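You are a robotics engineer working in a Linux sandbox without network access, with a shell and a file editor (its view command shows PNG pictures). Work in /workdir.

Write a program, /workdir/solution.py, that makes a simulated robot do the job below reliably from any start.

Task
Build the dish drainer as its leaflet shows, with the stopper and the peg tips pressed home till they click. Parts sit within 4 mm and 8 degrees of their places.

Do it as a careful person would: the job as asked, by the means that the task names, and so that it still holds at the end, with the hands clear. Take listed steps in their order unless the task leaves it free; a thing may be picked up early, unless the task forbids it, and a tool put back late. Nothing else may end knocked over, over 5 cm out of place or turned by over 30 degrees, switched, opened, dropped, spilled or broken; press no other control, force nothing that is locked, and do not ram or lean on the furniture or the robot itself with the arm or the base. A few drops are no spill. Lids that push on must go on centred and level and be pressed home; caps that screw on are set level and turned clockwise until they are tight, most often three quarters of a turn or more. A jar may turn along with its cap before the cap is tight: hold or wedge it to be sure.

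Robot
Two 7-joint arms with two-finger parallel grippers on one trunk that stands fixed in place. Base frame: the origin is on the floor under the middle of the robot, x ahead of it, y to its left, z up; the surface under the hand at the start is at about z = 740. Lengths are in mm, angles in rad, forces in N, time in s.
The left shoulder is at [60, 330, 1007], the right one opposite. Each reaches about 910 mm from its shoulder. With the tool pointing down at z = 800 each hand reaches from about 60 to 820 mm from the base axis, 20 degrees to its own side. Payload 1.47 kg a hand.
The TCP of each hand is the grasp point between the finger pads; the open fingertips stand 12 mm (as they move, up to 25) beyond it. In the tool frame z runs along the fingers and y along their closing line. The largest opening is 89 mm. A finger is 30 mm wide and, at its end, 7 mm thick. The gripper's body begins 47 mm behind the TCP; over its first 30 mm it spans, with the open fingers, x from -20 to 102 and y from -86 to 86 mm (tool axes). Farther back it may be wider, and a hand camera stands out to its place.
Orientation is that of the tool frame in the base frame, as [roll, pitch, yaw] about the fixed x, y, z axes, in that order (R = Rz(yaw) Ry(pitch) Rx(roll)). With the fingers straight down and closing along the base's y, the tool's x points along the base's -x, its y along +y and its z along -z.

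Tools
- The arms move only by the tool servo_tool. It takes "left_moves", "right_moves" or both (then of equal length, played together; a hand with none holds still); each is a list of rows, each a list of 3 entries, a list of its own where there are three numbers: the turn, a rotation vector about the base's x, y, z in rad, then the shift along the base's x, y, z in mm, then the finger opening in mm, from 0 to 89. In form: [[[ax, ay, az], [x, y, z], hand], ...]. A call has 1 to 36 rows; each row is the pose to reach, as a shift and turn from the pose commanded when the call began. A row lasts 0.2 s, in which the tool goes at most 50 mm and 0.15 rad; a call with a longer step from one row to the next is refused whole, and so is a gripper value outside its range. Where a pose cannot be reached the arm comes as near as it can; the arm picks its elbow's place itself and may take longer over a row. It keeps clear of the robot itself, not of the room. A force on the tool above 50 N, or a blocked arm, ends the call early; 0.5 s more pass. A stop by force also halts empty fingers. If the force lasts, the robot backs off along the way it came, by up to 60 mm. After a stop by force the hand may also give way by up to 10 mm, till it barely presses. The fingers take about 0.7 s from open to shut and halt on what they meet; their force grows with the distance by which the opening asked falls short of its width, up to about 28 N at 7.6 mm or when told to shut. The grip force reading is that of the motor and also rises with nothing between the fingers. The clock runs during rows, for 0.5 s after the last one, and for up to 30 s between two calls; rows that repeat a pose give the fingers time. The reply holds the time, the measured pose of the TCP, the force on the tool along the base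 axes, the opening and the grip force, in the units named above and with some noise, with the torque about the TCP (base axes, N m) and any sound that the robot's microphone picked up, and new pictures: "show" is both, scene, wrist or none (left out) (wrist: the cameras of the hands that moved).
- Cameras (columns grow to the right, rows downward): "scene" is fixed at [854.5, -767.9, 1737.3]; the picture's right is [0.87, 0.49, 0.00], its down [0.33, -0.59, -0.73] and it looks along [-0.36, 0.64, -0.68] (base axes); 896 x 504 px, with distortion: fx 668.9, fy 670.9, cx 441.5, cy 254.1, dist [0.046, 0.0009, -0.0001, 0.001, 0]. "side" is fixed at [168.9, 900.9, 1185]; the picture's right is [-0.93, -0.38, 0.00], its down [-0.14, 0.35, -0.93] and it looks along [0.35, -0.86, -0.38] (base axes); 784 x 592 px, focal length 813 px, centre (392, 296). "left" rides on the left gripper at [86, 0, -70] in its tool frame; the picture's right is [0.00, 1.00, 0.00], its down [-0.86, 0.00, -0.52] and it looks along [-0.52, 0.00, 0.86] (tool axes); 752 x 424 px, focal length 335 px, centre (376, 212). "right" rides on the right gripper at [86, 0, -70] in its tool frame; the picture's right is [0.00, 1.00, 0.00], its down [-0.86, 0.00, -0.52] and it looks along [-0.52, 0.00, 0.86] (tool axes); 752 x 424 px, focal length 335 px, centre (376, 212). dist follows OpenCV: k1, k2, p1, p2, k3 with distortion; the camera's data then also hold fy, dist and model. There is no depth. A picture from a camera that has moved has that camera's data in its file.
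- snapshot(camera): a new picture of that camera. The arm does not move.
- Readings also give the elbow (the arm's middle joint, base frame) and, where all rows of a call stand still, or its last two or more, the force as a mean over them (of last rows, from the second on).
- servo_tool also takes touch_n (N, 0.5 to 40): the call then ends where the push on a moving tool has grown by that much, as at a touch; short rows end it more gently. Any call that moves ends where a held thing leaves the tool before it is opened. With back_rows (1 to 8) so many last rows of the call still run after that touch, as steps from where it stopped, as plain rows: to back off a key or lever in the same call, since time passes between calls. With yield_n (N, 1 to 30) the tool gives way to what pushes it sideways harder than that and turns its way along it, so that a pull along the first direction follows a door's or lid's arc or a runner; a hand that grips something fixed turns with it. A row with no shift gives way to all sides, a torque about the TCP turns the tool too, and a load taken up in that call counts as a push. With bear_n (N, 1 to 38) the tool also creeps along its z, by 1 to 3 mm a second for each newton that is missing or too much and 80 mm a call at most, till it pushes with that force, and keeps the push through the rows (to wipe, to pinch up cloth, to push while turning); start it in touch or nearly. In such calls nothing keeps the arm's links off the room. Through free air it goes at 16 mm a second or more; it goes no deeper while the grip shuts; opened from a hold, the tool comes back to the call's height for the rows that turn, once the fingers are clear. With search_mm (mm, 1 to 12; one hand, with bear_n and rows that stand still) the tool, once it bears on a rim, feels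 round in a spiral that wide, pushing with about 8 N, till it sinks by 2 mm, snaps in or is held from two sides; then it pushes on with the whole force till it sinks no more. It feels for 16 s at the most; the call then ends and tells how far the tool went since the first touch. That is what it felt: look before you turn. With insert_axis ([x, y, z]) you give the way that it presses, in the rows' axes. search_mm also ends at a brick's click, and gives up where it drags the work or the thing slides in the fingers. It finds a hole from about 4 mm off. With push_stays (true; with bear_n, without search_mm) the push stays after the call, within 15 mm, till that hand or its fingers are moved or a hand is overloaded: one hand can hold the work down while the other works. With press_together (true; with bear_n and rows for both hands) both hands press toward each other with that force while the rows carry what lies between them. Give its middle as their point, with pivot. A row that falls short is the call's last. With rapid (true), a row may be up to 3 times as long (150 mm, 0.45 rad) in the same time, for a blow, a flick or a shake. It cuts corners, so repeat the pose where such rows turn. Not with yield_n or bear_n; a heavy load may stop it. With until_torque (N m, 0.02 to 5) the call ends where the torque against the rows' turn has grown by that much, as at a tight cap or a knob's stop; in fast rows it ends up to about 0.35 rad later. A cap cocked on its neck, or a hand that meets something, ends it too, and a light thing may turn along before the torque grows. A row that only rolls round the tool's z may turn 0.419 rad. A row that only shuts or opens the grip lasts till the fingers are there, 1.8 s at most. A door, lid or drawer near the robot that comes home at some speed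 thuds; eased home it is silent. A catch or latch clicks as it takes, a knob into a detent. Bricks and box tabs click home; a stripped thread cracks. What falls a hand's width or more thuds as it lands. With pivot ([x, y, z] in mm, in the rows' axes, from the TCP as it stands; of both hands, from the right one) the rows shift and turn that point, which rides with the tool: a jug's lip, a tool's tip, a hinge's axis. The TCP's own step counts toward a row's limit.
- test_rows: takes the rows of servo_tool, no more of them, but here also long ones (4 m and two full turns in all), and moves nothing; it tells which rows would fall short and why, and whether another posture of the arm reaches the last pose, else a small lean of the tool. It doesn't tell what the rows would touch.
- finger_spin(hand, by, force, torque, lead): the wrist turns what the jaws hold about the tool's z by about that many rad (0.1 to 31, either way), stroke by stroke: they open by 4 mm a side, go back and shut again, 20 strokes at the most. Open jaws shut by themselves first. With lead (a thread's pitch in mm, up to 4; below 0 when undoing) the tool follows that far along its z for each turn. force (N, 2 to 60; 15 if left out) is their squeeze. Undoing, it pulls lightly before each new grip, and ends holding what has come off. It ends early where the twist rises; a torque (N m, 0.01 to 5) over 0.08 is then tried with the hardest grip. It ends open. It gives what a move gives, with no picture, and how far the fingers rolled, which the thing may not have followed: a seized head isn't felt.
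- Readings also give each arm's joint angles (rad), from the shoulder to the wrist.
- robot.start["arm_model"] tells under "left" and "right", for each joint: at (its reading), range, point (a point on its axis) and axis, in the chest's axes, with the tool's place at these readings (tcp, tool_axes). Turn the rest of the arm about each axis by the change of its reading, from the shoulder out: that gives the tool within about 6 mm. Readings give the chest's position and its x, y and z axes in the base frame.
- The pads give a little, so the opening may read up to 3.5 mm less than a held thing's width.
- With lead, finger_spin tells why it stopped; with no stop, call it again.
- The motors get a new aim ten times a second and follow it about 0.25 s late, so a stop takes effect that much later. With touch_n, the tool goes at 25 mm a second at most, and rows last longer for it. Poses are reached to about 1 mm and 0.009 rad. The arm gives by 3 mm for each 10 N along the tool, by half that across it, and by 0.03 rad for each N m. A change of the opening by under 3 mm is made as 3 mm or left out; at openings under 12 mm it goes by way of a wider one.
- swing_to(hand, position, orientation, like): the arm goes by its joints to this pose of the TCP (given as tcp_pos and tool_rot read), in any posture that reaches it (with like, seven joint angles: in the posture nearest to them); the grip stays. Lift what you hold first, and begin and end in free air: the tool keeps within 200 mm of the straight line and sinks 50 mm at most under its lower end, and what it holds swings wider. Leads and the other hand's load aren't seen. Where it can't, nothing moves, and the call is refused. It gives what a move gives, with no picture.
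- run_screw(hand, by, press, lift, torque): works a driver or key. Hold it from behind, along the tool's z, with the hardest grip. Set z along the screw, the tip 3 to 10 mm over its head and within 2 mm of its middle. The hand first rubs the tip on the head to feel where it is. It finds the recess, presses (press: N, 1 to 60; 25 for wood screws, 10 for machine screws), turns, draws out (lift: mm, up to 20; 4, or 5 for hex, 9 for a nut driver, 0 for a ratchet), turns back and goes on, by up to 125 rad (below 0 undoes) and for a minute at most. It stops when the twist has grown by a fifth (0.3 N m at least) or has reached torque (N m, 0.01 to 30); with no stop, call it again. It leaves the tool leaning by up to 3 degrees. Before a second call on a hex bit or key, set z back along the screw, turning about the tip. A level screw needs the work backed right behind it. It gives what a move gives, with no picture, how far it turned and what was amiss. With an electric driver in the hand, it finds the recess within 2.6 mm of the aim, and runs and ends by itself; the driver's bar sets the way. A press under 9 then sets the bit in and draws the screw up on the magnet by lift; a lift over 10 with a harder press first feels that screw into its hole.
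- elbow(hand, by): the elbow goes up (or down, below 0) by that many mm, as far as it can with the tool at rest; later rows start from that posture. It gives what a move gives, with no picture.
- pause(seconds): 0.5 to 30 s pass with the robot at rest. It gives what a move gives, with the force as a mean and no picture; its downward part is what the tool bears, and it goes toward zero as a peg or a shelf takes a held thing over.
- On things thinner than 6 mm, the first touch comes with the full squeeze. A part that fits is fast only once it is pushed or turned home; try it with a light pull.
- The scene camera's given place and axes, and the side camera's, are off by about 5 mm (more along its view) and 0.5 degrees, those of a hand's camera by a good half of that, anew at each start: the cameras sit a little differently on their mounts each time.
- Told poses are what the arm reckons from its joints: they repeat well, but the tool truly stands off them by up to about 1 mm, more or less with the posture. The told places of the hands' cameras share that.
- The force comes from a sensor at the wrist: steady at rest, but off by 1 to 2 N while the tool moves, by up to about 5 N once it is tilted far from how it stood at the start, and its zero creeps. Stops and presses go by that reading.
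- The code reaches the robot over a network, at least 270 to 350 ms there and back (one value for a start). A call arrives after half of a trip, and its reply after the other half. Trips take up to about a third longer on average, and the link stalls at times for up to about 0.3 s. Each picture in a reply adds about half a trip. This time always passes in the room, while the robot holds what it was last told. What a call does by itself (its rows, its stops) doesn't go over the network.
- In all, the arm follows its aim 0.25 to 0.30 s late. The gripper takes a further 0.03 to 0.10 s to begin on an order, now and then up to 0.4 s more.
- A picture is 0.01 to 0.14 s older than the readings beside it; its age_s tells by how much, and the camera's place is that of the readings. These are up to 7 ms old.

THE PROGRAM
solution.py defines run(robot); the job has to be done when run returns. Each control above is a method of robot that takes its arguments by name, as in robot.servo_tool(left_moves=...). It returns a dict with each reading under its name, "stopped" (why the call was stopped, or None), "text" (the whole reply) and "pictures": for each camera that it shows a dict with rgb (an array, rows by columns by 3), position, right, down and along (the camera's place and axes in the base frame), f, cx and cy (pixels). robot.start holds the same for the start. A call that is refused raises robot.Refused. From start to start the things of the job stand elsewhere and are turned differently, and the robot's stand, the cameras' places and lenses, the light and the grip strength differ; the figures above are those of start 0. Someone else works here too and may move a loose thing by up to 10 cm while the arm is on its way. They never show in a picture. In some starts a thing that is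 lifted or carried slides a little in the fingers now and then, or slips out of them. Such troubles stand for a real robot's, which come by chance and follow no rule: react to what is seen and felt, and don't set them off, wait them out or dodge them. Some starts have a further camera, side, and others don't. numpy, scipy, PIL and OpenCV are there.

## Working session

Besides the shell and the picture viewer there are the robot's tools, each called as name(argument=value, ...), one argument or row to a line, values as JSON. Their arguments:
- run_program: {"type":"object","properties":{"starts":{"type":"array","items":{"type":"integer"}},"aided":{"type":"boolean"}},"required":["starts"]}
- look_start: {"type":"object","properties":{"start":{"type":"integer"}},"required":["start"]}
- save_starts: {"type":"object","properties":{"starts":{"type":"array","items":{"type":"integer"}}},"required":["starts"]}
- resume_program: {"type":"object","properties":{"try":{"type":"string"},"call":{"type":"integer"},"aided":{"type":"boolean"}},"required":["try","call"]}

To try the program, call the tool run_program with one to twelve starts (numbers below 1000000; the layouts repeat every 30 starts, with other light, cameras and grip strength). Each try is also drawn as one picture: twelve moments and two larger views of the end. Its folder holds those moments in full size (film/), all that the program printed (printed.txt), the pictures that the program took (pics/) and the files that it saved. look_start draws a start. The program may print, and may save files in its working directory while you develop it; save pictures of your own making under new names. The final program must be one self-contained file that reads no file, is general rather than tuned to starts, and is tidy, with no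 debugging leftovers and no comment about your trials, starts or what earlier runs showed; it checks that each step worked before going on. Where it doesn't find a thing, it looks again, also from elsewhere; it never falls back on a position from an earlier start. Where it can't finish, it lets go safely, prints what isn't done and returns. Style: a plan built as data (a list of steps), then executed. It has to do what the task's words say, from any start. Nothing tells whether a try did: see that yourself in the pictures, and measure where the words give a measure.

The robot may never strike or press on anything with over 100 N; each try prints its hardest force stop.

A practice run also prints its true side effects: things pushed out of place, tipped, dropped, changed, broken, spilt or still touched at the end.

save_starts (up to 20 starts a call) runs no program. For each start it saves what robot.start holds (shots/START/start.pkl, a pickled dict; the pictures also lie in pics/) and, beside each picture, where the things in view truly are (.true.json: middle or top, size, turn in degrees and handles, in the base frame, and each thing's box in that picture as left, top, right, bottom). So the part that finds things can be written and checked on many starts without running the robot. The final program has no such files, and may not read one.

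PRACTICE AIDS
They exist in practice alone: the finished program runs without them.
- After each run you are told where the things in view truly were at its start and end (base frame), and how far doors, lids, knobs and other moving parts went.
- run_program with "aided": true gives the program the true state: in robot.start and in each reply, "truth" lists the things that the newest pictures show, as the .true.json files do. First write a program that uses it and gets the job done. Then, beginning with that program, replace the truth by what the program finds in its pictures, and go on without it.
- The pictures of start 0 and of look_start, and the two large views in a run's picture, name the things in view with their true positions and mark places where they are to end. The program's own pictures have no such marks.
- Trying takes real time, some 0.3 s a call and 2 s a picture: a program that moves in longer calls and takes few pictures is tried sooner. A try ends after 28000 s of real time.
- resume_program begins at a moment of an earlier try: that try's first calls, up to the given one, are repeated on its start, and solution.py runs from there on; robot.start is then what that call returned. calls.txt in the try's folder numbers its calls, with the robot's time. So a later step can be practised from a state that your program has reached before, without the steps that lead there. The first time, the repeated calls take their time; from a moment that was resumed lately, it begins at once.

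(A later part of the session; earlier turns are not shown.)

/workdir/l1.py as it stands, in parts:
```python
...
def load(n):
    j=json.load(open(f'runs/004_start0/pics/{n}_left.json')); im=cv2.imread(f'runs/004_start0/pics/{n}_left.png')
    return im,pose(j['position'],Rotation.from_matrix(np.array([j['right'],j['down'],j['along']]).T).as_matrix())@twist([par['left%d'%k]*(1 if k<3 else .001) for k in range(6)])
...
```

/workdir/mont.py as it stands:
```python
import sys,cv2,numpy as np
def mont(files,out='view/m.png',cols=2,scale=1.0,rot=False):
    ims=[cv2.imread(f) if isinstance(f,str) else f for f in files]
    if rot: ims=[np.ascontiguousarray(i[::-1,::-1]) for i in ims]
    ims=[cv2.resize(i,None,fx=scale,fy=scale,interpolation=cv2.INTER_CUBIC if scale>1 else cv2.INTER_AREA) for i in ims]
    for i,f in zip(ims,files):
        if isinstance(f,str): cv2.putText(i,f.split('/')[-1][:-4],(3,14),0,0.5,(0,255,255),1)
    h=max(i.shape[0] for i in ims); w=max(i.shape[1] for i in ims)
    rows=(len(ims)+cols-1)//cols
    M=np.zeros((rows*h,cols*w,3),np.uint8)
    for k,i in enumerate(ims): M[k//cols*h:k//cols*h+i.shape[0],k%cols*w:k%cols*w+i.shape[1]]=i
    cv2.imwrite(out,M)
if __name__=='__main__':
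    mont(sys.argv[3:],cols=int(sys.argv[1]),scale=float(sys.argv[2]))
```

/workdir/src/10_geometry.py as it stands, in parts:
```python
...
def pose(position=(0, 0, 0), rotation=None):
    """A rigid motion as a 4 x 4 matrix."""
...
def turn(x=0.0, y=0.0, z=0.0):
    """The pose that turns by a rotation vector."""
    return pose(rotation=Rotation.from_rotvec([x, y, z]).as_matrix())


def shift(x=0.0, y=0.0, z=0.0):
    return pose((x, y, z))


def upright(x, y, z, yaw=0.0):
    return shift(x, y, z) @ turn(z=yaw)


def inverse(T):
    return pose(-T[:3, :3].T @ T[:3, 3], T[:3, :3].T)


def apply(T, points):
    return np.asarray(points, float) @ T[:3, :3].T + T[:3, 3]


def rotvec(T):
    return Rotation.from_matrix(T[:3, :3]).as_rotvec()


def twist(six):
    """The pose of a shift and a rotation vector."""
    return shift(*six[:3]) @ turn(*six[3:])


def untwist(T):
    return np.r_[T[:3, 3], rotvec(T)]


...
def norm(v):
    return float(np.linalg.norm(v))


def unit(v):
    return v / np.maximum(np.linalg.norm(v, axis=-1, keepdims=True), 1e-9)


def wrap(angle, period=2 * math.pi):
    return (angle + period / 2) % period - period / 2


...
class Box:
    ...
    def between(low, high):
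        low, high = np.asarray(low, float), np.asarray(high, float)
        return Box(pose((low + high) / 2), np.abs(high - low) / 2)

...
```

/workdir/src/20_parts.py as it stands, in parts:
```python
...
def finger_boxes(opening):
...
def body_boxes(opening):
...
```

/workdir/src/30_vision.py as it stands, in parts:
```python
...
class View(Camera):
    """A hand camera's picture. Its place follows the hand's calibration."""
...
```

View /workdir/start0/pics/000_scene.png

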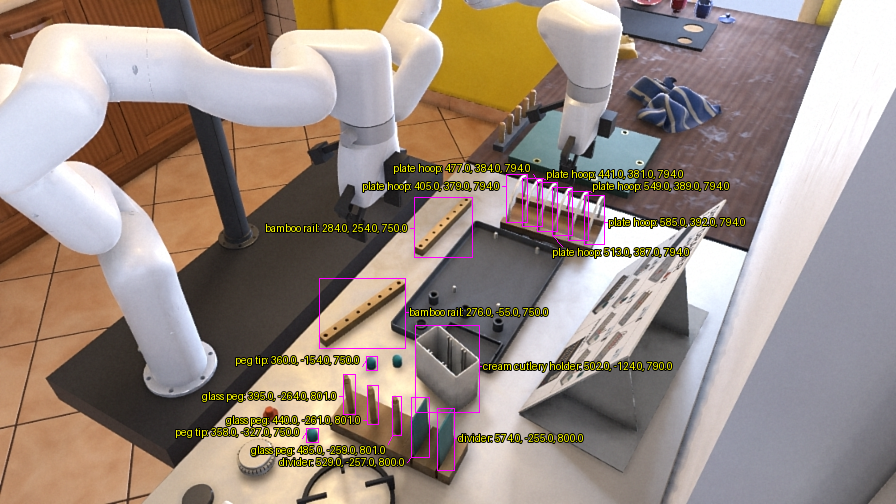

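```bash
cd /workdir; cat solution.py; ls runs runs/*|head -60; cat shots/0/pics/000_scene.true.json | head -c 3000; python3 - <<'E'
import pickle
s=pickle.load(open('/workdir/shots/0/start.pkl','rb'))
for k,v in s.items():
    if k not in('pictures','text'): print(k,v)
E
```

```text
import numpy as np, pickle, json
from scipy.spatial.transform import Rotation as Rot
np.set_printoptions(suppress=True,precision=2,linewidth=170)
def down(yaw=0,pitch=0):
    return Rot.from_euler('z',yaw,degrees=True)*Rot.from_euler('y',-pitch,degrees=True)*Rot.from_matrix(np.diag([-1.,1,-1]))
def run(robot):
    r=robot.start; log=[]
    aim={h:(np.array(r[h+'_tcp_pos']),Rot.from_euler('xyz',r[h+'_tool_rot'])) for h in ('left','right')}
    def go(h,p,R,op=89,show=None,tag='',hold=0,n=None,**k):
        p0,R0=aim[h]
        d=np.array(p)-p0; w=(R*R0.inv()).as_rotvec()
        n=n or int(max(np.linalg.norm(d)/40,np.linalg.norm(w)/0.13))+1
        rows=[[list(w*(i+1)/n),list(d*(i+1)/n),op] for i in range(n)]
        rows+= [rows[-1]]*hold
        kw={h+'_moves':rows}; kw.update(k)
        if show: kw['show']=show
        r=robot.servo_tool(**kw); aim[h]=(np.array(p,float),R)
        e=(Rot.from_euler('xyz',r[h+'_tool_rot'])*R.inv()).as_rotvec()*1000
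        if tag: print(len(log),tag,r['t'],np.array(p),np.array(r[h+'_tcp_pos'])-p,e.round(0),r['stopped'] or '')
        log.append((tag,h,r))
        return r
    h='left'
    go(h,[500,200,950],down(90)); go(h,[500,200,950],down(180),tag='arrive')
    for k in range(3): go(h,[500,200,950],down(180),tag='same')
    for k in range(2):
        r=robot.pause(seconds=1); print('pause',r['left_tcp_pos'],r['left_tool_rot'])
    for k in range(4): go(h,[500+.4*(k+1),200,950],down(180),tag='x+.4')
    for k in range(3): go(h,[500,200,950],down(180+.2*(k+1)),tag='yaw+.2')
    for k in range(4): go(h,[500,200,950-5*(k+1)],down(180),tag='z-5')
    for k in range(2): go(h,[500,200,930-10*(k+1)],down(180),tag='z-10 touch',touch_n=5,n=4)
    for k in range(2): go(h,[500,200,950],down(180),tag='hold',hold=6)
    for k in range(2): go(h,[500,200,950-3*k],down(180),tag='bear',hold=2,yield_n=5)
    go(h,[480,0,1000],down(180))
    print(robot.test_rows(left_moves=[[[0,0,0],[200,0,0],89],[[0,0,0],[400,0,0],89]]))
    print(robot.test_rows(left_moves=[[[0,0,1.5],[0,0,0],89],[[0,0,3.0],[0,0,0],89],[[0,0,4.0],[0,0,0],89]]))
    print(robot.test_rows(left_moves=[[[0,0,0],[50,0,0],89]]))
    go(h,[450,200,1000],down(180))
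    go('right',[450,-250,1000],down(0)); R=Rot.from_euler('x',59,degrees=True)*down(90)
    R=down(90,59)
    go('right',[450,-100,1030],down(45,30)); go('right',[450,-40,1030],R,tag='right')
    for yaw in (180,135,90):
        for op in (89,20):
            go(h,[450,200,1000],down(yaw),op,hold=4)
            r=robot.snapshot(camera='right'); log.append(('snap','right',r))
    print(r.keys())
    pickle.dump(log,open('log.pkl','wb'))
runs:
002_start1
004_start0
005_start0
006_start0

runs/002_start1:
pics

runs/004_start0:
calls.txt
film
film.png
pics
printed.txt
solution.py

runs/005_start0:
calls.txt
film
film.png
log.pkl
pics
printed.txt
solution.py

runs/006_start0:
calls.txt
film
film.png
log.pkl
pics
printed.txt
solution.py
{"time_s": 0.0, "things": [{"name": "bamboo rail", "centre": [284.0, 254.0, 750.0], "size": [210.0, 20.0, 20.0], "yaw": -93.0, "tilt": 0, "foot_top_z": [740.0, 760.0], "box": [414, 197, 472, 257]}, {"name": "bamboo rail", "centre": [276.0, -55.0, 750.0], "size": [210.0, 20.0, 20.0], "yaw": -104.0, "tilt": 0, "foot_top_z": [740.0, 760.0], "box": [319, 278, 405, 348]}, {"name": "plate hoop", "centre": [405.0, 379.0, 794.0], "size": [6.0, 108.0, 101.0], "yaw": 4.0, "tilt": 2, "foot_top_z": [744.0, 845.0], "box": [506, 174, 527, 222]}, {"name": "plate hoop", "centre": [441.0, 381.0, 794.0], "size": [6.0, 108.0, 101.0], "yaw": 4.0, "tilt": 2, "foot_top_z": [744.0, 845.0], "box": [522, 178, 542, 226]}, {"name": "plate hoop", "centre": [477.0, 384.0, 794.0], "size": [6.0, 108.0, 101.0], "yaw": 4.0, "tilt": 2, "foot_top_z": [744.0, 845.0], "box": [537, 182, 557, 231]}, {"name": "plate hoop", "centre": [513.0, 387.0, 794.0], "size": [6.0, 108.0, 101.0], "yaw": 4.0, "tilt": 2, "foot_top_z": [744.0, 845.0], "box": [552, 187, 572, 235]}, {"name": "plate hoop",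 "centre": [549.0, 389.0, 794.0], "size": [6.0, 108.0, 101.0], "yaw": 4.0, "tilt": 2, "foot_top_z": [744.0, 845.0], "box": [568, 191, 588, 240]}, {"name": "plate hoop", "centre": [585.0, 392.0, 794.0], "size": [6.0, 108.0, 101.0], "yaw": 4.0, "tilt": 2, "foot_top_z": [744.0, 845.0], "box": [584, 195, 604, 244]}, {"name": "glass peg", "centre": [485.0, -259.0, 801.0], "size": [12.0, 12.0, 115.0], "yaw": 93.0, "tilt": 0, "foot_top_z": [744.0, 859.0], "box": [392, 396, 401, 435]}, {"name": "glass peg", "centre": [440.0, -261.0, 801.0], "size": [12.0, 12.0, 115.0], "yaw": 93.0, "tilt": 0, "foot_top_z": [744.0, 859.0], "box": [367, 385, 378, 424]}, {"name": "glass peg", "centre": [395.0, -264.0, 801.0], "size": [12.0, 12.0, 115.0], "yaw": 93.0, "tilt": 0, "foot_top_z": [744.0, 859.0], "box": [343, 374, 355, 414]}, {"name": "cream cutlery holder", "centre": [502.0, -124.0, 790.0], "size": [56.0, 108.0, 100.0], "yaw": -109.0, "tilt": 0, "foot_top_z": [740.0, 840.0], "box": [415, 325, 479, 412]}, {"name": "divider", "centre": [529.0, -257.0, 800.0], "size": [48.0, 3.0, 112.0], "yaw": -87.0, "tilt": 1, "foot_top_z": [744.0, 856.0], "box": [411, 397, 429, 457]}, {"name": "divider", "centre": [574.0, -255.0, 800.0], "size": [48.0, 3.0, 112.0], "yaw": -87.0, "tilt": 1, "foot_top_z": [744.0, 856.0], "box": [437, 408, 454, 470]}, {"name": "peg tip", "centre": [358.0, -327.0, 750.0], "size": [18.0, 18.0, 21.0], "yaw": -158.0, "tilt": 0, "foot_top_z": [740.0, 761.0], "box": [306, 428, 318, 442]}, {"name": "peg tip", "centre": [360.0, -154.0, 750.0], "size": [18.0, 18.0, 21.0], "yaw": -176.0, "tilt": 0, "foot_top_z": [740.0, 761.0], "box": [366, 356, 377, 370]}]}stopped None
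t 0.0
left_tcp_pos [554.6, 284.4, 992.1]
left_tool_rot [3.142, 0.0, -3.142]
left_ft_force [0.0, 0.0, 0.0]
left_wrist_torque [0.0, 0.0, 0.0]
left_opening 88.8
left_finger_force 0.0
left_joint angles [-1.182, 0.756, 1.67, 1.827, -0.757, 1.452, -2.505]
left_elbow [183.1, 493.0, 1223.9]
right_tcp_pos [372.9, -119.0, 1080.0]
right_tool_rot [-3.142, 0.0, 3.141]
right_ft_force [0.0, 0.0, 0.0]
right_wrist_torque [0.0, 0.0, 0.0]
right_opening 88.8
right_finger_force 0.0
right_joint angles [1.082, -0.377, -0.396, 2.058, -0.143, 1.435, -2.412]
right_elbow [48.9, -395.0, 1296.9]
chest position [0.0, -0.0, 1007.1]
chest axes [[1.0, 0.0004, 0.0], [-0.0004, 1.0, 0.0], [0.0, 0.0, 1.0]]
arm_model {'left': {'at': [-1.18141, 0.75555, 1.66941, 1.82666, -0.75747, 1.45142, -2.50507], 'range': [[-3.05433, 3.05433], [-2.02458, 2.05949], [-3.05433, 3.05433], [-0.05236, 3.15905], [-3.05433, 3.05433], [-1.65806, 3.10669], [-3.05433, 3.05433]], 'point': [[60.0, 330.0, 0.0], [60.0, 330.0, 0.0], [136.3, 515.9, 213.3], [183.2, 492.5, 216.8], [493.7, 329.3, 232.0], [493.7, 329.3, 232.0], [554.8, 284.1, 135.0]], 'axis': [[0.0, 0.0, -1.0], [-0.9252, 0.3796, 0.0], [-0.2603, -0.6343, -0.7279], [0.3661, 0.6328, -0.6823], [-0.7985, 0.5902, 0.1189], [0.5944, 0.8042, -0.0002], [0.0, 0.0003, 1.0]], 'slides': [False, False, False, False, False, False, False], 'tcp': [554.8, 284.0, -14.8], 'tool_axes': [[-1.0, -0.0001, 0.0], [-0.0001, 1.0, -0.0003], [0.0, -0.0003, -1.0]]}, 'right': {'at': [1.08263, -0.37629, -0.39689, 2.05774, -0.14399, 1.43501, -2.41135], 'range': [[-3.05433, 3.05433], [-2.02458, 2.05949], [-3.05433, 3.05433], [-0.05236, 3.15905], [-3.05433, 3.05433], [-1.65806, 3.10669], [-3.05433, 3.05433]], 'point': [[60.0, -330.0, 0.0], [60.0, -330.0, 0.0], [9.5, -425.1, 272.5], [48.6, -394.8, 290.3], [316.4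, -169.7, 319.8], [316.4, -169.7, 319.8], [373.0, -119.0, 222.8]], 'axis': [[0.0, 0.0, 1.0], [-0.8832, 0.469, 0.0], [-0.1723, -0.3245, 0.93], [-0.6459, 0.7501, 0.1421], [0.7379, 0.6611, -0.1357], [-0.6673, 0.7448, 0.0], [-0.0002, -0.0003, -1.0]], 'slides': [False, False, False, False, False, False, False], 'tcp': [373.0, -119.1, 73.0], 'tool_axes': [[-1.0, -0.0004, 0.0002], [-0.0004, 1.0, -0.0003], [-0.0002, -0.0003, -1.0]]}}
```

```bash
cd /workdir; ls runs/005_start0/pics | head -12; head -12 runs/005_start0/calls.txt | cut -c1-220; cat runs/006_start0/printed.txt | cut -c1-260 | head -50; python3 - <<'E'
import pickle,numpy as np
for i in range(30):
    s=pickle.load(open(f'/workdir/shots/{i}/start.pkl','rb'))
    print(i,s['chest position'],s['arm_model']['left']['point'][0],s['left_tcp_pos'],s['left_tool_rot'][2],s['left_joint angles'][6],s['right_tcp_pos'],s['right_joint angles'][6])
L=pickle.load(open('/workdir/runs/006_start0/log.pkl','rb'))
print(L[3][2]['text'])
E
```

```text
000_left.json
000_left.png
000_right.json
000_right.png
000_scene.json
000_scene.png
000_side.json
000_side.png
002_left.json
002_left.png
004_left.json
004_left.png
1 4.0 s servo_tool
2 6.8 s servo_tool
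3 9.9 s servo_tool
4 12.9 s servo_tool
5 15.6 s servo_tool
6 18.6 s servo_tool
7 21.6 s servo_tool
8 24.3 s servo_tool
9 26.7 s servo_tool
10 29.8 s servo_tool
11 32.8 s servo_tool
12 35.4 s servo_tool
1 arrive 6.8 [500 200 950] [ 0.2 -0.6  0.2] [0. 4. 2.] 
2 same 7.9 [500 200 950] [ 0.2 -0.2  0.1] [ 0.  3. -1.] 
3 same 8.9 [500 200 950] [ 0.2 -0.2  0.1] [ 0.  3. -1.] 
4 same 10.0 [500 200 950] [ 0.2 -0.2  0.1] [ 0.  3. -1.] 
pause [500.2, 199.8, 950.1] [3.142, 0.003, -0.001]
pause [500.2, 199.8, 950.1] [3.142, 0.003, -0.001]
5 x+.4 14.8 [500.4 200.  950. ] [-0.2 -0.2  0.1] [ 0.  3. -1.] 
6 x+.4 15.8 [500.8 200.  950. ] [-0.6 -0.2  0.1] [ 0.  3. -1.] 
7 x+.4 16.9 [501.2 200.  950. ] [ 0.4 -0.7 -0.3] [ 2.  3. -0.] 
8 x+.4 18.0 [501.6 200.  950. ] [ 0.  -0.9 -0.3] [ 0.  3. -1.] 
9 yaw+.2 19.0 [500 200 950] [ 0.2 -0.4 -0.2] [ 0.  3. -4.] 
10 yaw+.2 20.1 [500 200 950] [ 0.2 -0.2 -0.3] [0. 3. 2.] 
11 yaw+.2 21.2 [500 200 950] [ 0.2 -0.2 -0.3] [ 0.  3. -3.] 
12 z-5 22.2 [500 200 945] [ 0.4 -0.2  0.6] [ 0.  3. -2.] 
13 z-5 23.4 [500 200 940] [-0.1 -0.4 -0.1] [ 0.  3. -2.] 
14 z-5 24.5 [500 200 935] [ 0.3 -0.1  0.6] [ 0.  3. -0.] 
15 z-5 25.6 [500 200 930] [ 0.7 -0.2  0.2] [ 0.  3. -2.] 
16 z-10 touch 27.2 [500 200 920] [0.5 0.6 0.1] [ 0.  3. -0.] 
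17 z-10 touch 28.9 [500 200 910] [ 0.8 -0.4  0.4] [ 0.  3. -0.] 
18 hold 31.3 [500 200 950] [ 0.5 -0.6 -0.3] [ 0.  3. -2.] 
19 hold 33.6 [500 200 950] [ 0.5 -0.6 -0.3] [ 0.  3. -2.] 
20 bear 35.0 [500 200 950] [ 0.5 -0.6 -0.3] [ 0.  3. -2.] 
21 bear 36.5 [500 200 947] [ 0.5 -0.1  0.5] [ 0.  3. -2.] 
{'stopped': None, 'text': 'left hand would fall short: row 1, 2 (row 1: the arm is stretched; short by 26.0 mm and 0.0 rad; no clear posture reaches the last pose from here)', 'left hand would fall short': 'row 1, 2 (row 1: the arm is stretched; short by 26.0 
{'stopped': None, 'text': 'left hand would fall short: row 3 (row 3: joint 7 at its end (1 is at the shoulder); short by 0.0 mm and 0.838 rad; another posture of the arm reaches the last pose)', 'left hand would fall short': 'row 3 (row 3: joint 7 at its end (
{'stopped': None, 'text': 'every row is in reach', 'every row is in reach': '', 'pictures': {}}
26 right 48.7 [ 450  -40 1030] [ -0.8 -20.5   1.2] [-171.   70. -280.] 
dict_keys(['stopped', 'text', 'taken', 'pictures'])
0 [0.0, -0.0, 1007.1] [60.0, 330.0, 0.0] [554.6, 284.4, 992.1] -3.142 -2.505 [372.9, -119.0, 1080.0] -2.412
1 [-0.0, 0.1, 1007.1] [60.0, 330.0, 0.0] [490.2, 211.7, 1000.8] 3.141 -2.447 [399.7, -233.3, 1072.6] -2.424
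2 [0.0, -0.0, 1006.9] [60.0, 330.0, 0.0] [388.1, 51.4, 1084.6] -3.14 -2.436 [387.8, -251.8, 1077.2] -2.436
3 [0.2, 0.1, 1006.9] [60.0, 330.0, 0.0] [479.5, 112.7, 1013.9] -3.14 -2.665 [457.9, -267.9, 1002.1] -2.442
4 [0.1, 0.2, 1007.0] [60.0, 330.0, 0.0] [449.8, 667.8, 1057.8] -3.14 2.405 [342.4, -613.6, 1019.5] 2.381
5 [-0.1, 0.1, 1007.0] [60.0, 330.0, 0.0] [354.4, 601.5, 1013.6] -3.141 2.41 [351.2, -605.1, 1053.1] 2.395
6 [0.1, 0.1, 1007.1] [60.0, 330.0, 0.0] [314.9, 638.6, 1028.5] -3.142 2.402 [444.9, -128.7, 1008.3] -2.618
7 [-0.1, -0.0, 1007.1] [60.0, 330.0, 0.0] [431.4, 167.5, 1044.5] -3.141 -2.571 [466.1, -210.1, 985.6] -2.601
8 [-0.1, -0.2, 1007.1] [60.0, 330.0, 0.0] [493.3, 204.7, 981.1] -3.14 -2.414 [426.3, -180.2, 1057.1] -2.426
9 [-0.1, -0.0, 1007.0] [60.0, 330.0, 0.0] [449.2, 111.0, 1052.7] -3.14 -2.623 [394.0, -242.2, 1084.6] -2.423
10 [-0.1, -0.1, 1007.0] [60.0, 330.0, 0.0] [434.2, 160.6, 1047.3] -3.14 -2.663 [418.5, -198.0, 1034.6] -2.421
11 [0.1, -0.0, 1006.9] [60.0, 330.0, 0.0] [465.3, 250.1, 990.7] -3.14 -2.606 [436.3, -154.6, 1054.1] -2.44
12 [-0.0, 0.0, 1006.9] [60.0, 330.0, 0.0] [435.8, 155.0, 1033.5] -3.142 -2.66 [431.0, -168.7, 996.3] -2.443
13 [0.1, 0.0, 1007.1] [60.0, 330.0, 0.0] [415.1, 204.6, 1052.8] -3.141 -2.414 [378.0, -104.2, 1070.1] -2.489
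14 [0.0, -0.1, 1007.0] [60.0, 330.0, 0.0] [478.7, 156.6, 979.9] -3.14 -2.745 [476.8, -268.6, 991.7] -2.684
15 [0.1, 0.0, 1007.0] [60.0, 330.0, 0.0] [443.2, 133.0, 1006.2] -3.14 -2.634 [439.7, -240.6, 1084.6] -2.37
16 [0.1, -0.0, 1006.9] [60.0, 330.0, 0.0] [369.1, 279.3, 1084.3] -3.142 -2.532 [448.0, -116.2, 1010.3] -2.627
17 [0.2, 0.1, 1006.9] [60.0, 330.0, 0.0] [594.2, 198.1, 977.4] -3.14 -2.712 [419.5, -195.5, 1049.3] -2.419
18 [0.1, -0.2, 1007.2] [60.0, 330.0, 0.0] [452.8, 94.7, 1046.4] -3.142 -2.604 [553.7, -259.2, 1004.3] -2.592
19 [-0.1, -0.0, 1006.7] [60.0, 330.0, 0.0] [555.6, 335.2, 999.2] -3.14 -2.581 [435.7, -156.7, 1005.9] -2.457
20 [0.0, 0.0, 1007.0] [60.0, 330.0, 0.0] [441.8, 137.9, 1025.7] -3.141 -2.641 [433.0, -163.5, 1072.5] -2.442
21 [0.1, -0.0, 1007.0] [60.0, 330.0, 0.0] [433.2, 162.1, 1006.8] 3.141 -2.494 [427.4, -244.9, 1084.6] -2.302
22 [-0.1, 0.1, 1006.9] [60.0, 330.0, 0.0] [425.2, 182.7, 1040.3] -3.142 -2.686 [431.7, -167.5, 1023.0] -2.445
23 [-0.0, 0.1, 1007.0] [60.0, 330.0, 0.0] [283.9, 661.8, 1084.7] 3.142 2.234 [459.7, -49.6, 1017.4] -2.529
24 [0.1, -0.0, 1007.0] [60.0, 330.0, 0.0] [420.5, 193.6, 1028.2] -3.14 -2.698 [432.9, -164.1, 1057.9] -2.435
25 [-0.2, -0.1, 1006.9] [60.0, 330.0, 0.0] [352.6, 602.9, 1075.6] 3.141 2.356 [415.4, -203.4, 1052.7] -2.419
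26 [-0.2, 0.1, 1007.0] [60.0, 330.0, 0.0] [347.5, 608.8, 991.8] 3.142 2.384 [445.2, -674.1, 1025.0] 2.37
27 [0.1, 0.1, 1007.1] [60.0, 330.0, 0.0] [454.0, 89.7, 1001.4] 3.142 -2.595 [382.5, -261.1, 1084.9] -2.426
28 [-0.1, -0.1, 1007.0] [60.0, 330.0, 0.0] [368.3, 132.1, 1076.0] 3.141 -2.417 [455.6, -219.2, 998.9] -2.433
29 [-0.2, 0.1, 1007.0] [60.0, 330.0, 0.0] [388.0, 252.6, 1084.1] 3.14 -2.581 [378.0, -102.5, 1083.0] -2.461
t: 8.9
left_tcp_pos: [500.2, 199.8, 950.1]
left_tool_rot: [3.142, 0.003, -0.001]
left_ft_force: [-0.1, -0.1, 0.4]
left_mean force: [-0.11, -0.07, 0.49]
left_wrist_torque: [0.02, -0.02, 0.0]
left_opening: 88.8
left_finger_force: 0.0
left_joint angles: [-1.475, 0.068, 1.782, 2.107, -0.075, 1.054, 0.346]
left_elbow: [112.0, 334.0, 1299.9]
right_tcp_pos: [372.9, -119.1, 1080.0]
right_tool_rot: [-3.142, 0.0, 3.141]
right_ft_force: [0.1, 0.1, 0.1]
right_mean force: [-0.01, 0.07, -0.04]
right_wrist_torque: [-0.01, 0.01, 0.0]
right_opening: 88.8
right_finger_force: 0.1
right_joint angles: [1.082, -0.375, -0.396, 2.058, -0.143, 1.435, -2.412]
right_elbow: [48.9, -395.0, 1296.9]
left joints allow a turn about the tool's z of: [4.014, -2.618]
chest position: [0.0, -0.0, 1007.1]
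chest axes: [[1.0, 0.0, 0.0], [0.0, 1.0, 0.0], [0.0, 0.0, 1.0]]
```

```bash
cd /workdir; cat > src/40_hand.py <<'E'
# ---------------------------------------------------------------- the hands

class Trouble(Exception):
    """Something did not go as planned."""


def heading_of(tool):
    """The way a tool's camera side faces, from its closing line."""
    return math.atan2(tool[0, 1], -tool[1, 1])


def raised(T, by):
    return shift(z=by) @ T


class Hand:
    """An arm with its gripper and camera. T is the measured pose of its tool, aim the commanded one."""

    def __init__(self, robot, name, side):
        self.robot, self.name, self.side = robot, name, side
        start = robot.start
        self.shoulder = np.add(start["chest position"], start["arm_model"][name]["point"][0])
        self.read(start)
        self.aim, self.asked = self.T, min(self.opening, 89.0)
        camera = start["pictures"][name]
        axes = Rotation.from_matrix(np.array([camera["right"], camera["down"], camera["along"]]).T)
        self.mount = inverse(self.T) @ pose(camera["position"], axes.as_matrix())
        self.home = upright(*self.shoulder + (250, 215 * side, 10), 40 * DEG * side) @ FINGERS_DOWN

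    def read(self, reply):
        def reading(name):
            return np.array(reply[f"{self.name}_{name}"], float)

        self.T = pose(reading("tcp_pos"), Rotation.from_euler("xyz", reading("tool_rot")).as_matrix())
        self.opening, self.force = float(reading("opening")), reading("ft_force")
        forearm = self.wrist(self.T) - reading("elbow")
        rough = math.atan2(forearm[1], forearm[0]) + self.side * reading("joint angles")[6]
        self.heading = rough + wrap(heading_of(self.T) - rough)
        self.clicked = "click" in reply.get("text", "").lower()

    @staticmethod
    def wrist(tool):
        return apply(tool, (0, 0, -247))

    def bearing(self, tool):
        x, y, _ = self.wrist(tool) - self.shoulder
        return math.atan2(y, x)

    def spin(self, tool):
        """How far the wrist is wound from its middle."""
        return wrap(heading_of(tool) - self.bearing(tool))

    def reach(self, tool):
        """How far the arm is from being stretched, and from being folded up."""
        x, y, z = apply(inverse(tool), self.shoulder) + (0, 0, 247)
        span = math.hypot(math.hypot(x, y) - 76, z)
        return 640 - span, span - 235

    def within_reach(self, tool):
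        """The nearest pose at the same height that the arm reaches with ease."""
        for _ in range(60):
            far, near = self.reach(tool)
            if min(far, near) > 8:
                break
            tool = shift(*unit((tool[:3, 3] - self.shoulder) * (1, 1, 0)) * math.copysign(5, far - near)) @ tool
        return tool

    def leg(self, start, heading, end):
        """The pose as a function of the share of the way, and the turn in all. The wrist never winds past its end."""
        swing = wrap(heading_of(end) - heading)
        if abs(swing) > 0.3:
            swing = self.bearing(end) + self.spin(end) - heading
        lean = rotvec(inverse(start) @ turn(z=-swing) @ end)

        def at(share):
            rotation = (turn(z=share * swing) @ start @ turn(*share * lean))[:3, :3]
            return pose(start[:3, 3] + share * (end[:3, 3] - start[:3, 3]), rotation)

        return at, swing, abs(swing) + norm(lean)

    def poses(self, waypoints, step, start=None):
        """Poses along the waypoints, at most step apart: a list for each leg."""
        here, heading = (self.aim, self.heading) if start is None else (start, self.bearing(start) + self.spin(start))
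        legs = []
        for there in waypoints:
            at, swing, angle = self.leg(here, heading, there)
            n = 1 + int((norm(there[:3, 3] - here[:3, 3]) + 110 * angle) / step)
            legs.append([at((k + 1) / n) for k in range(n)])
            here, heading = there, heading + swing
        return legs

    def rows(self, poses):
        return [[rotvec(T @ inverse(self.aim)).tolist(), (T[:3, 3] - self.aim[:3, 3]).tolist(), self.asked] for T in poses]

    def can_follow(self, waypoints):
        poses = sum(self.poses(waypoints, 200), [])
        rows, last = self.rows(poses), np.zeros(3)
        for row in rows:
            axis = unit(np.array(row[0]))
            last = row[0] + axis * 2 * math.pi * round((last - row[0]) @ axis / (2 * math.pi))
            row[0] = last.tolist()
        return "fall short" not in self.robot.test_rows(**{f"{self.name}_moves": rows[:36]})["text"]

    def play(self, poses, **options):
        """One call of the servo. Tells whether it ran to its end."""
        reply = self.robot.servo_tool(**{f"{self.name}_moves": self.rows(poses)}, **options)
        self.read(reply)
        off = untwist(inverse(poses[-1]) @ self.T)
        if reply["stopped"] or "bear_n" in options or norm(off[:3]) > 3 or norm(off[3:]) > 0.03:
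            self.aim = self.T
        else:
            self.aim = poses[-1] @ twist(0.2 * off) if norm(self.force) < 3 else poses[-1]
        return not reply["stopped"]

    def move(self, target, step=45.0):
        """Go straight to a pose through free air, easing in and out."""
        at, _, angle = self.leg(self.aim, self.heading, target)
        distance = norm(target[:3, 3] - self.aim[:3, 3])
        calls = 1 + int(max(angle / 2.8, distance / (21 * step)))
        n = 1 + int(1.5 * max(distance / step, angle / 0.14) / calls)
        shares = np.minimum(np.arange(1, n + 2) / n, 1)
        for k in range(calls):
            if not self.play([at((k + s * s * (3 - 2 * s)) / calls) for s in shares]):
                raise Trouble(f"the {self.name} hand was stopped on its way")
        if norm(self.T[:3, 3] - target[:3, 3]) > 4 or norm(rotvec(inverse(target) @ self.T)) > 0.04:
            raise Trouble(f"the {self.name} hand fell short of its aim")

    def feel(self, target, force, step=4.0):
        """Go slowly to a pose. Tells whether it got there without meeting this force."""
        at = self.leg(self.aim, self.heading, target)[0]
        n = min(36, 1 + int(norm(target[:3, 3] - self.aim[:3, 3]) / step))
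        return self.play([at((k + 1) / n) for k in range(n)], touch_n=force)

    def grip(self, opening):
        self.asked = float(min(max(opening, 0), 89))
        self.play([self.aim] * 3)

    def look(self):
        return View(self, self.robot.snapshot(camera=self.name)["pictures"][self.name])

    def viewpoint(self, target, distance, heading=0.0, tilt=0.0):
        """The tool pose from which the camera looks straight at a point."""
        tool = turn(z=heading) @ turn(y=-tilt) @ FINGERS_DOWN
        return shift(*target - apply(tool @ self.mount, (0, 0, distance))) @ tool

    def unwind(self):
        """At home, take the posture from which the most is in reach."""
        like = [-0.7 * self.side * -1, -0.3, 0, 2.1, 0, 1.3, 0]
        like[0] = -0.7
        reply = self.robot.swing_to(hand=self.name, position=self.home[:3, 3].tolist(), like=like,
                                    orientation=Rotation.from_matrix(self.home[:3, :3]).as_euler("xyz").tolist())
        self.read(reply)
        self.aim = self.home

    def clearance(self, tool, opening, cloud, load=()):
        """The least distance between a cloud of points and the hand, its load and its forearm at this pose."""
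        local = apply(inverse(tool), cloud)
        boxes = finger_boxes(opening) + body_boxes(opening) + [Box.between((-55, -55, -300), (55, 55, -165))] + list(load)
        ahead = max(box.T[2, 3] + norm(box.half) for box in boxes)
        near = local[(np.abs(local[:, :2]) < 160).all(axis=1) & (local[:, 2] < ahead + 30)]
        gap = min([40.0] + [box.distance(near).min() for box in boxes if len(near)])
        wrist = self.wrist(tool)
        high, arm = cloud[cloud[:, 2] > min(wrist[2], self.shoulder[2]) - 110] - wrist, self.shoulder - wrist
        if len(high):
            along = np.clip(high @ arm / (arm @ arm), 0, 1)
            gap = min(gap, np.linalg.norm(high - along[:, None] * arm, axis=1).min() - 65)
        return float(gap)


E
python3 - <<'E'
import pickle,numpy as np
for i in (0,4,5,23,26):
    s=pickle.load(open(f'/workdir/shots/{i}/start.pkl','rb'))
    print(s['left_tcp_pos'],s['left_joint angles'],s['right_tcp_pos'],s['right_joint angles'])
    print({k:v for k,v in s['pictures']['left'].items() if k!='rgb'})
E
python3 mont.py 3 0.6 shots/{3,5,6,13,25,26}/pics/000_scene.png
```

```text
[554.6, 284.4, 992.1] [-1.182, 0.756, 1.67, 1.827, -0.757, 1.452, -2.505] [372.9, -119.0, 1080.0] [1.082, -0.377, -0.396, 2.058, -0.143, 1.435, -2.412]
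{'position': array([ 469.2,  284.4, 1061.9]), 'right': array([ 7.e-04,  1.e+00, -3.e-04]), 'down': array([ 8.565e-01, -4.000e-04,  5.161e-01]), 'along': array([ 5.161e-01, -6.000e-04, -8.565e-01]), 'f': 334.9, 'cx': 376.0, 'cy': 212.0, 'age_s': 0.015}
[449.8, 667.8, 1057.8] [-0.483, 0.131, -0.25, 1.627, 0.033, 1.389, 2.405] [342.4, -613.6, 1019.5] [-0.66, -0.264, -0.115, 2.161, -0.03, 1.243, 2.381]
{'position': array([ 363. ,  667.9, 1127.8]), 'right': array([-1.4e-03,  1.0e+00, -8.0e-04]), 'down': array([0.8562, 0.0016, 0.5166]), 'along': array([ 0.5166,  0.    , -0.8562]), 'f': 334.9, 'cx': 376.0, 'cy': 212.0, 'age_s': 0.087}
[354.4, 601.5, 1013.6] [-0.682, -0.258, -0.056, 2.175, -0.014, 1.225, 2.41] [351.2, -605.1, 1053.1] [-0.698, -0.267, -0.052, 2.07, -0.016, 1.339, 2.395]
{'position': array([ 268.8,  601.4, 1083.6]), 'right': array([-1.5e-03,  1.0e+00, -3.0e-04]), 'down': array([0.8566, 0.0014, 0.5161]), 'along': array([ 5.161e-01,  5.000e-04, -8.566e-01]), 'f': 334.9, 'cx': 376.0, 'cy': 212.0, 'age_s': 0.04}
[283.9, 661.8, 1084.7] [-0.649, -0.276, -0.279, 1.976, -0.077, 1.431, 2.234] [459.7, -49.6, 1017.4] [0.522, 0.037, 0.091, 1.854, -0.003, 1.253, -2.529]
{'position': array([ 197.1,  661.9, 1154.4]), 'right': array([-6.e-04,  1.e+00,  1.e-04]), 'down': array([8.570e-01, 5.000e-04, 5.152e-01]), 'along': array([ 5.152e-01,  4.000e-04, -8.570e-01]), 'f': 334.9, 'cx': 376.0, 'cy': 212.0, 'age_s': 0.055}
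[347.5, 608.8, 991.8] [-0.709, -0.246, -0.056, 2.227, -0.014, 1.162, 2.384] [445.2, -674.1, 1025.0] [-0.363, 0.138, -0.396, 1.719, 0.056, 1.293, 2.37]
{'position': array([ 260.3,  609.2, 1061.5]), 'right': array([9.e-04, 1.e+00, 2.e-04]), 'down': array([ 8.555e-01, -8.000e-04,  5.178e-01]), 'along': array([ 5.178e-01, -3.000e-04, -8.555e-01]), 'f': 334.9, 'cx': 376.0, 'cy': 212.0, 'age_s': 0.108}
```

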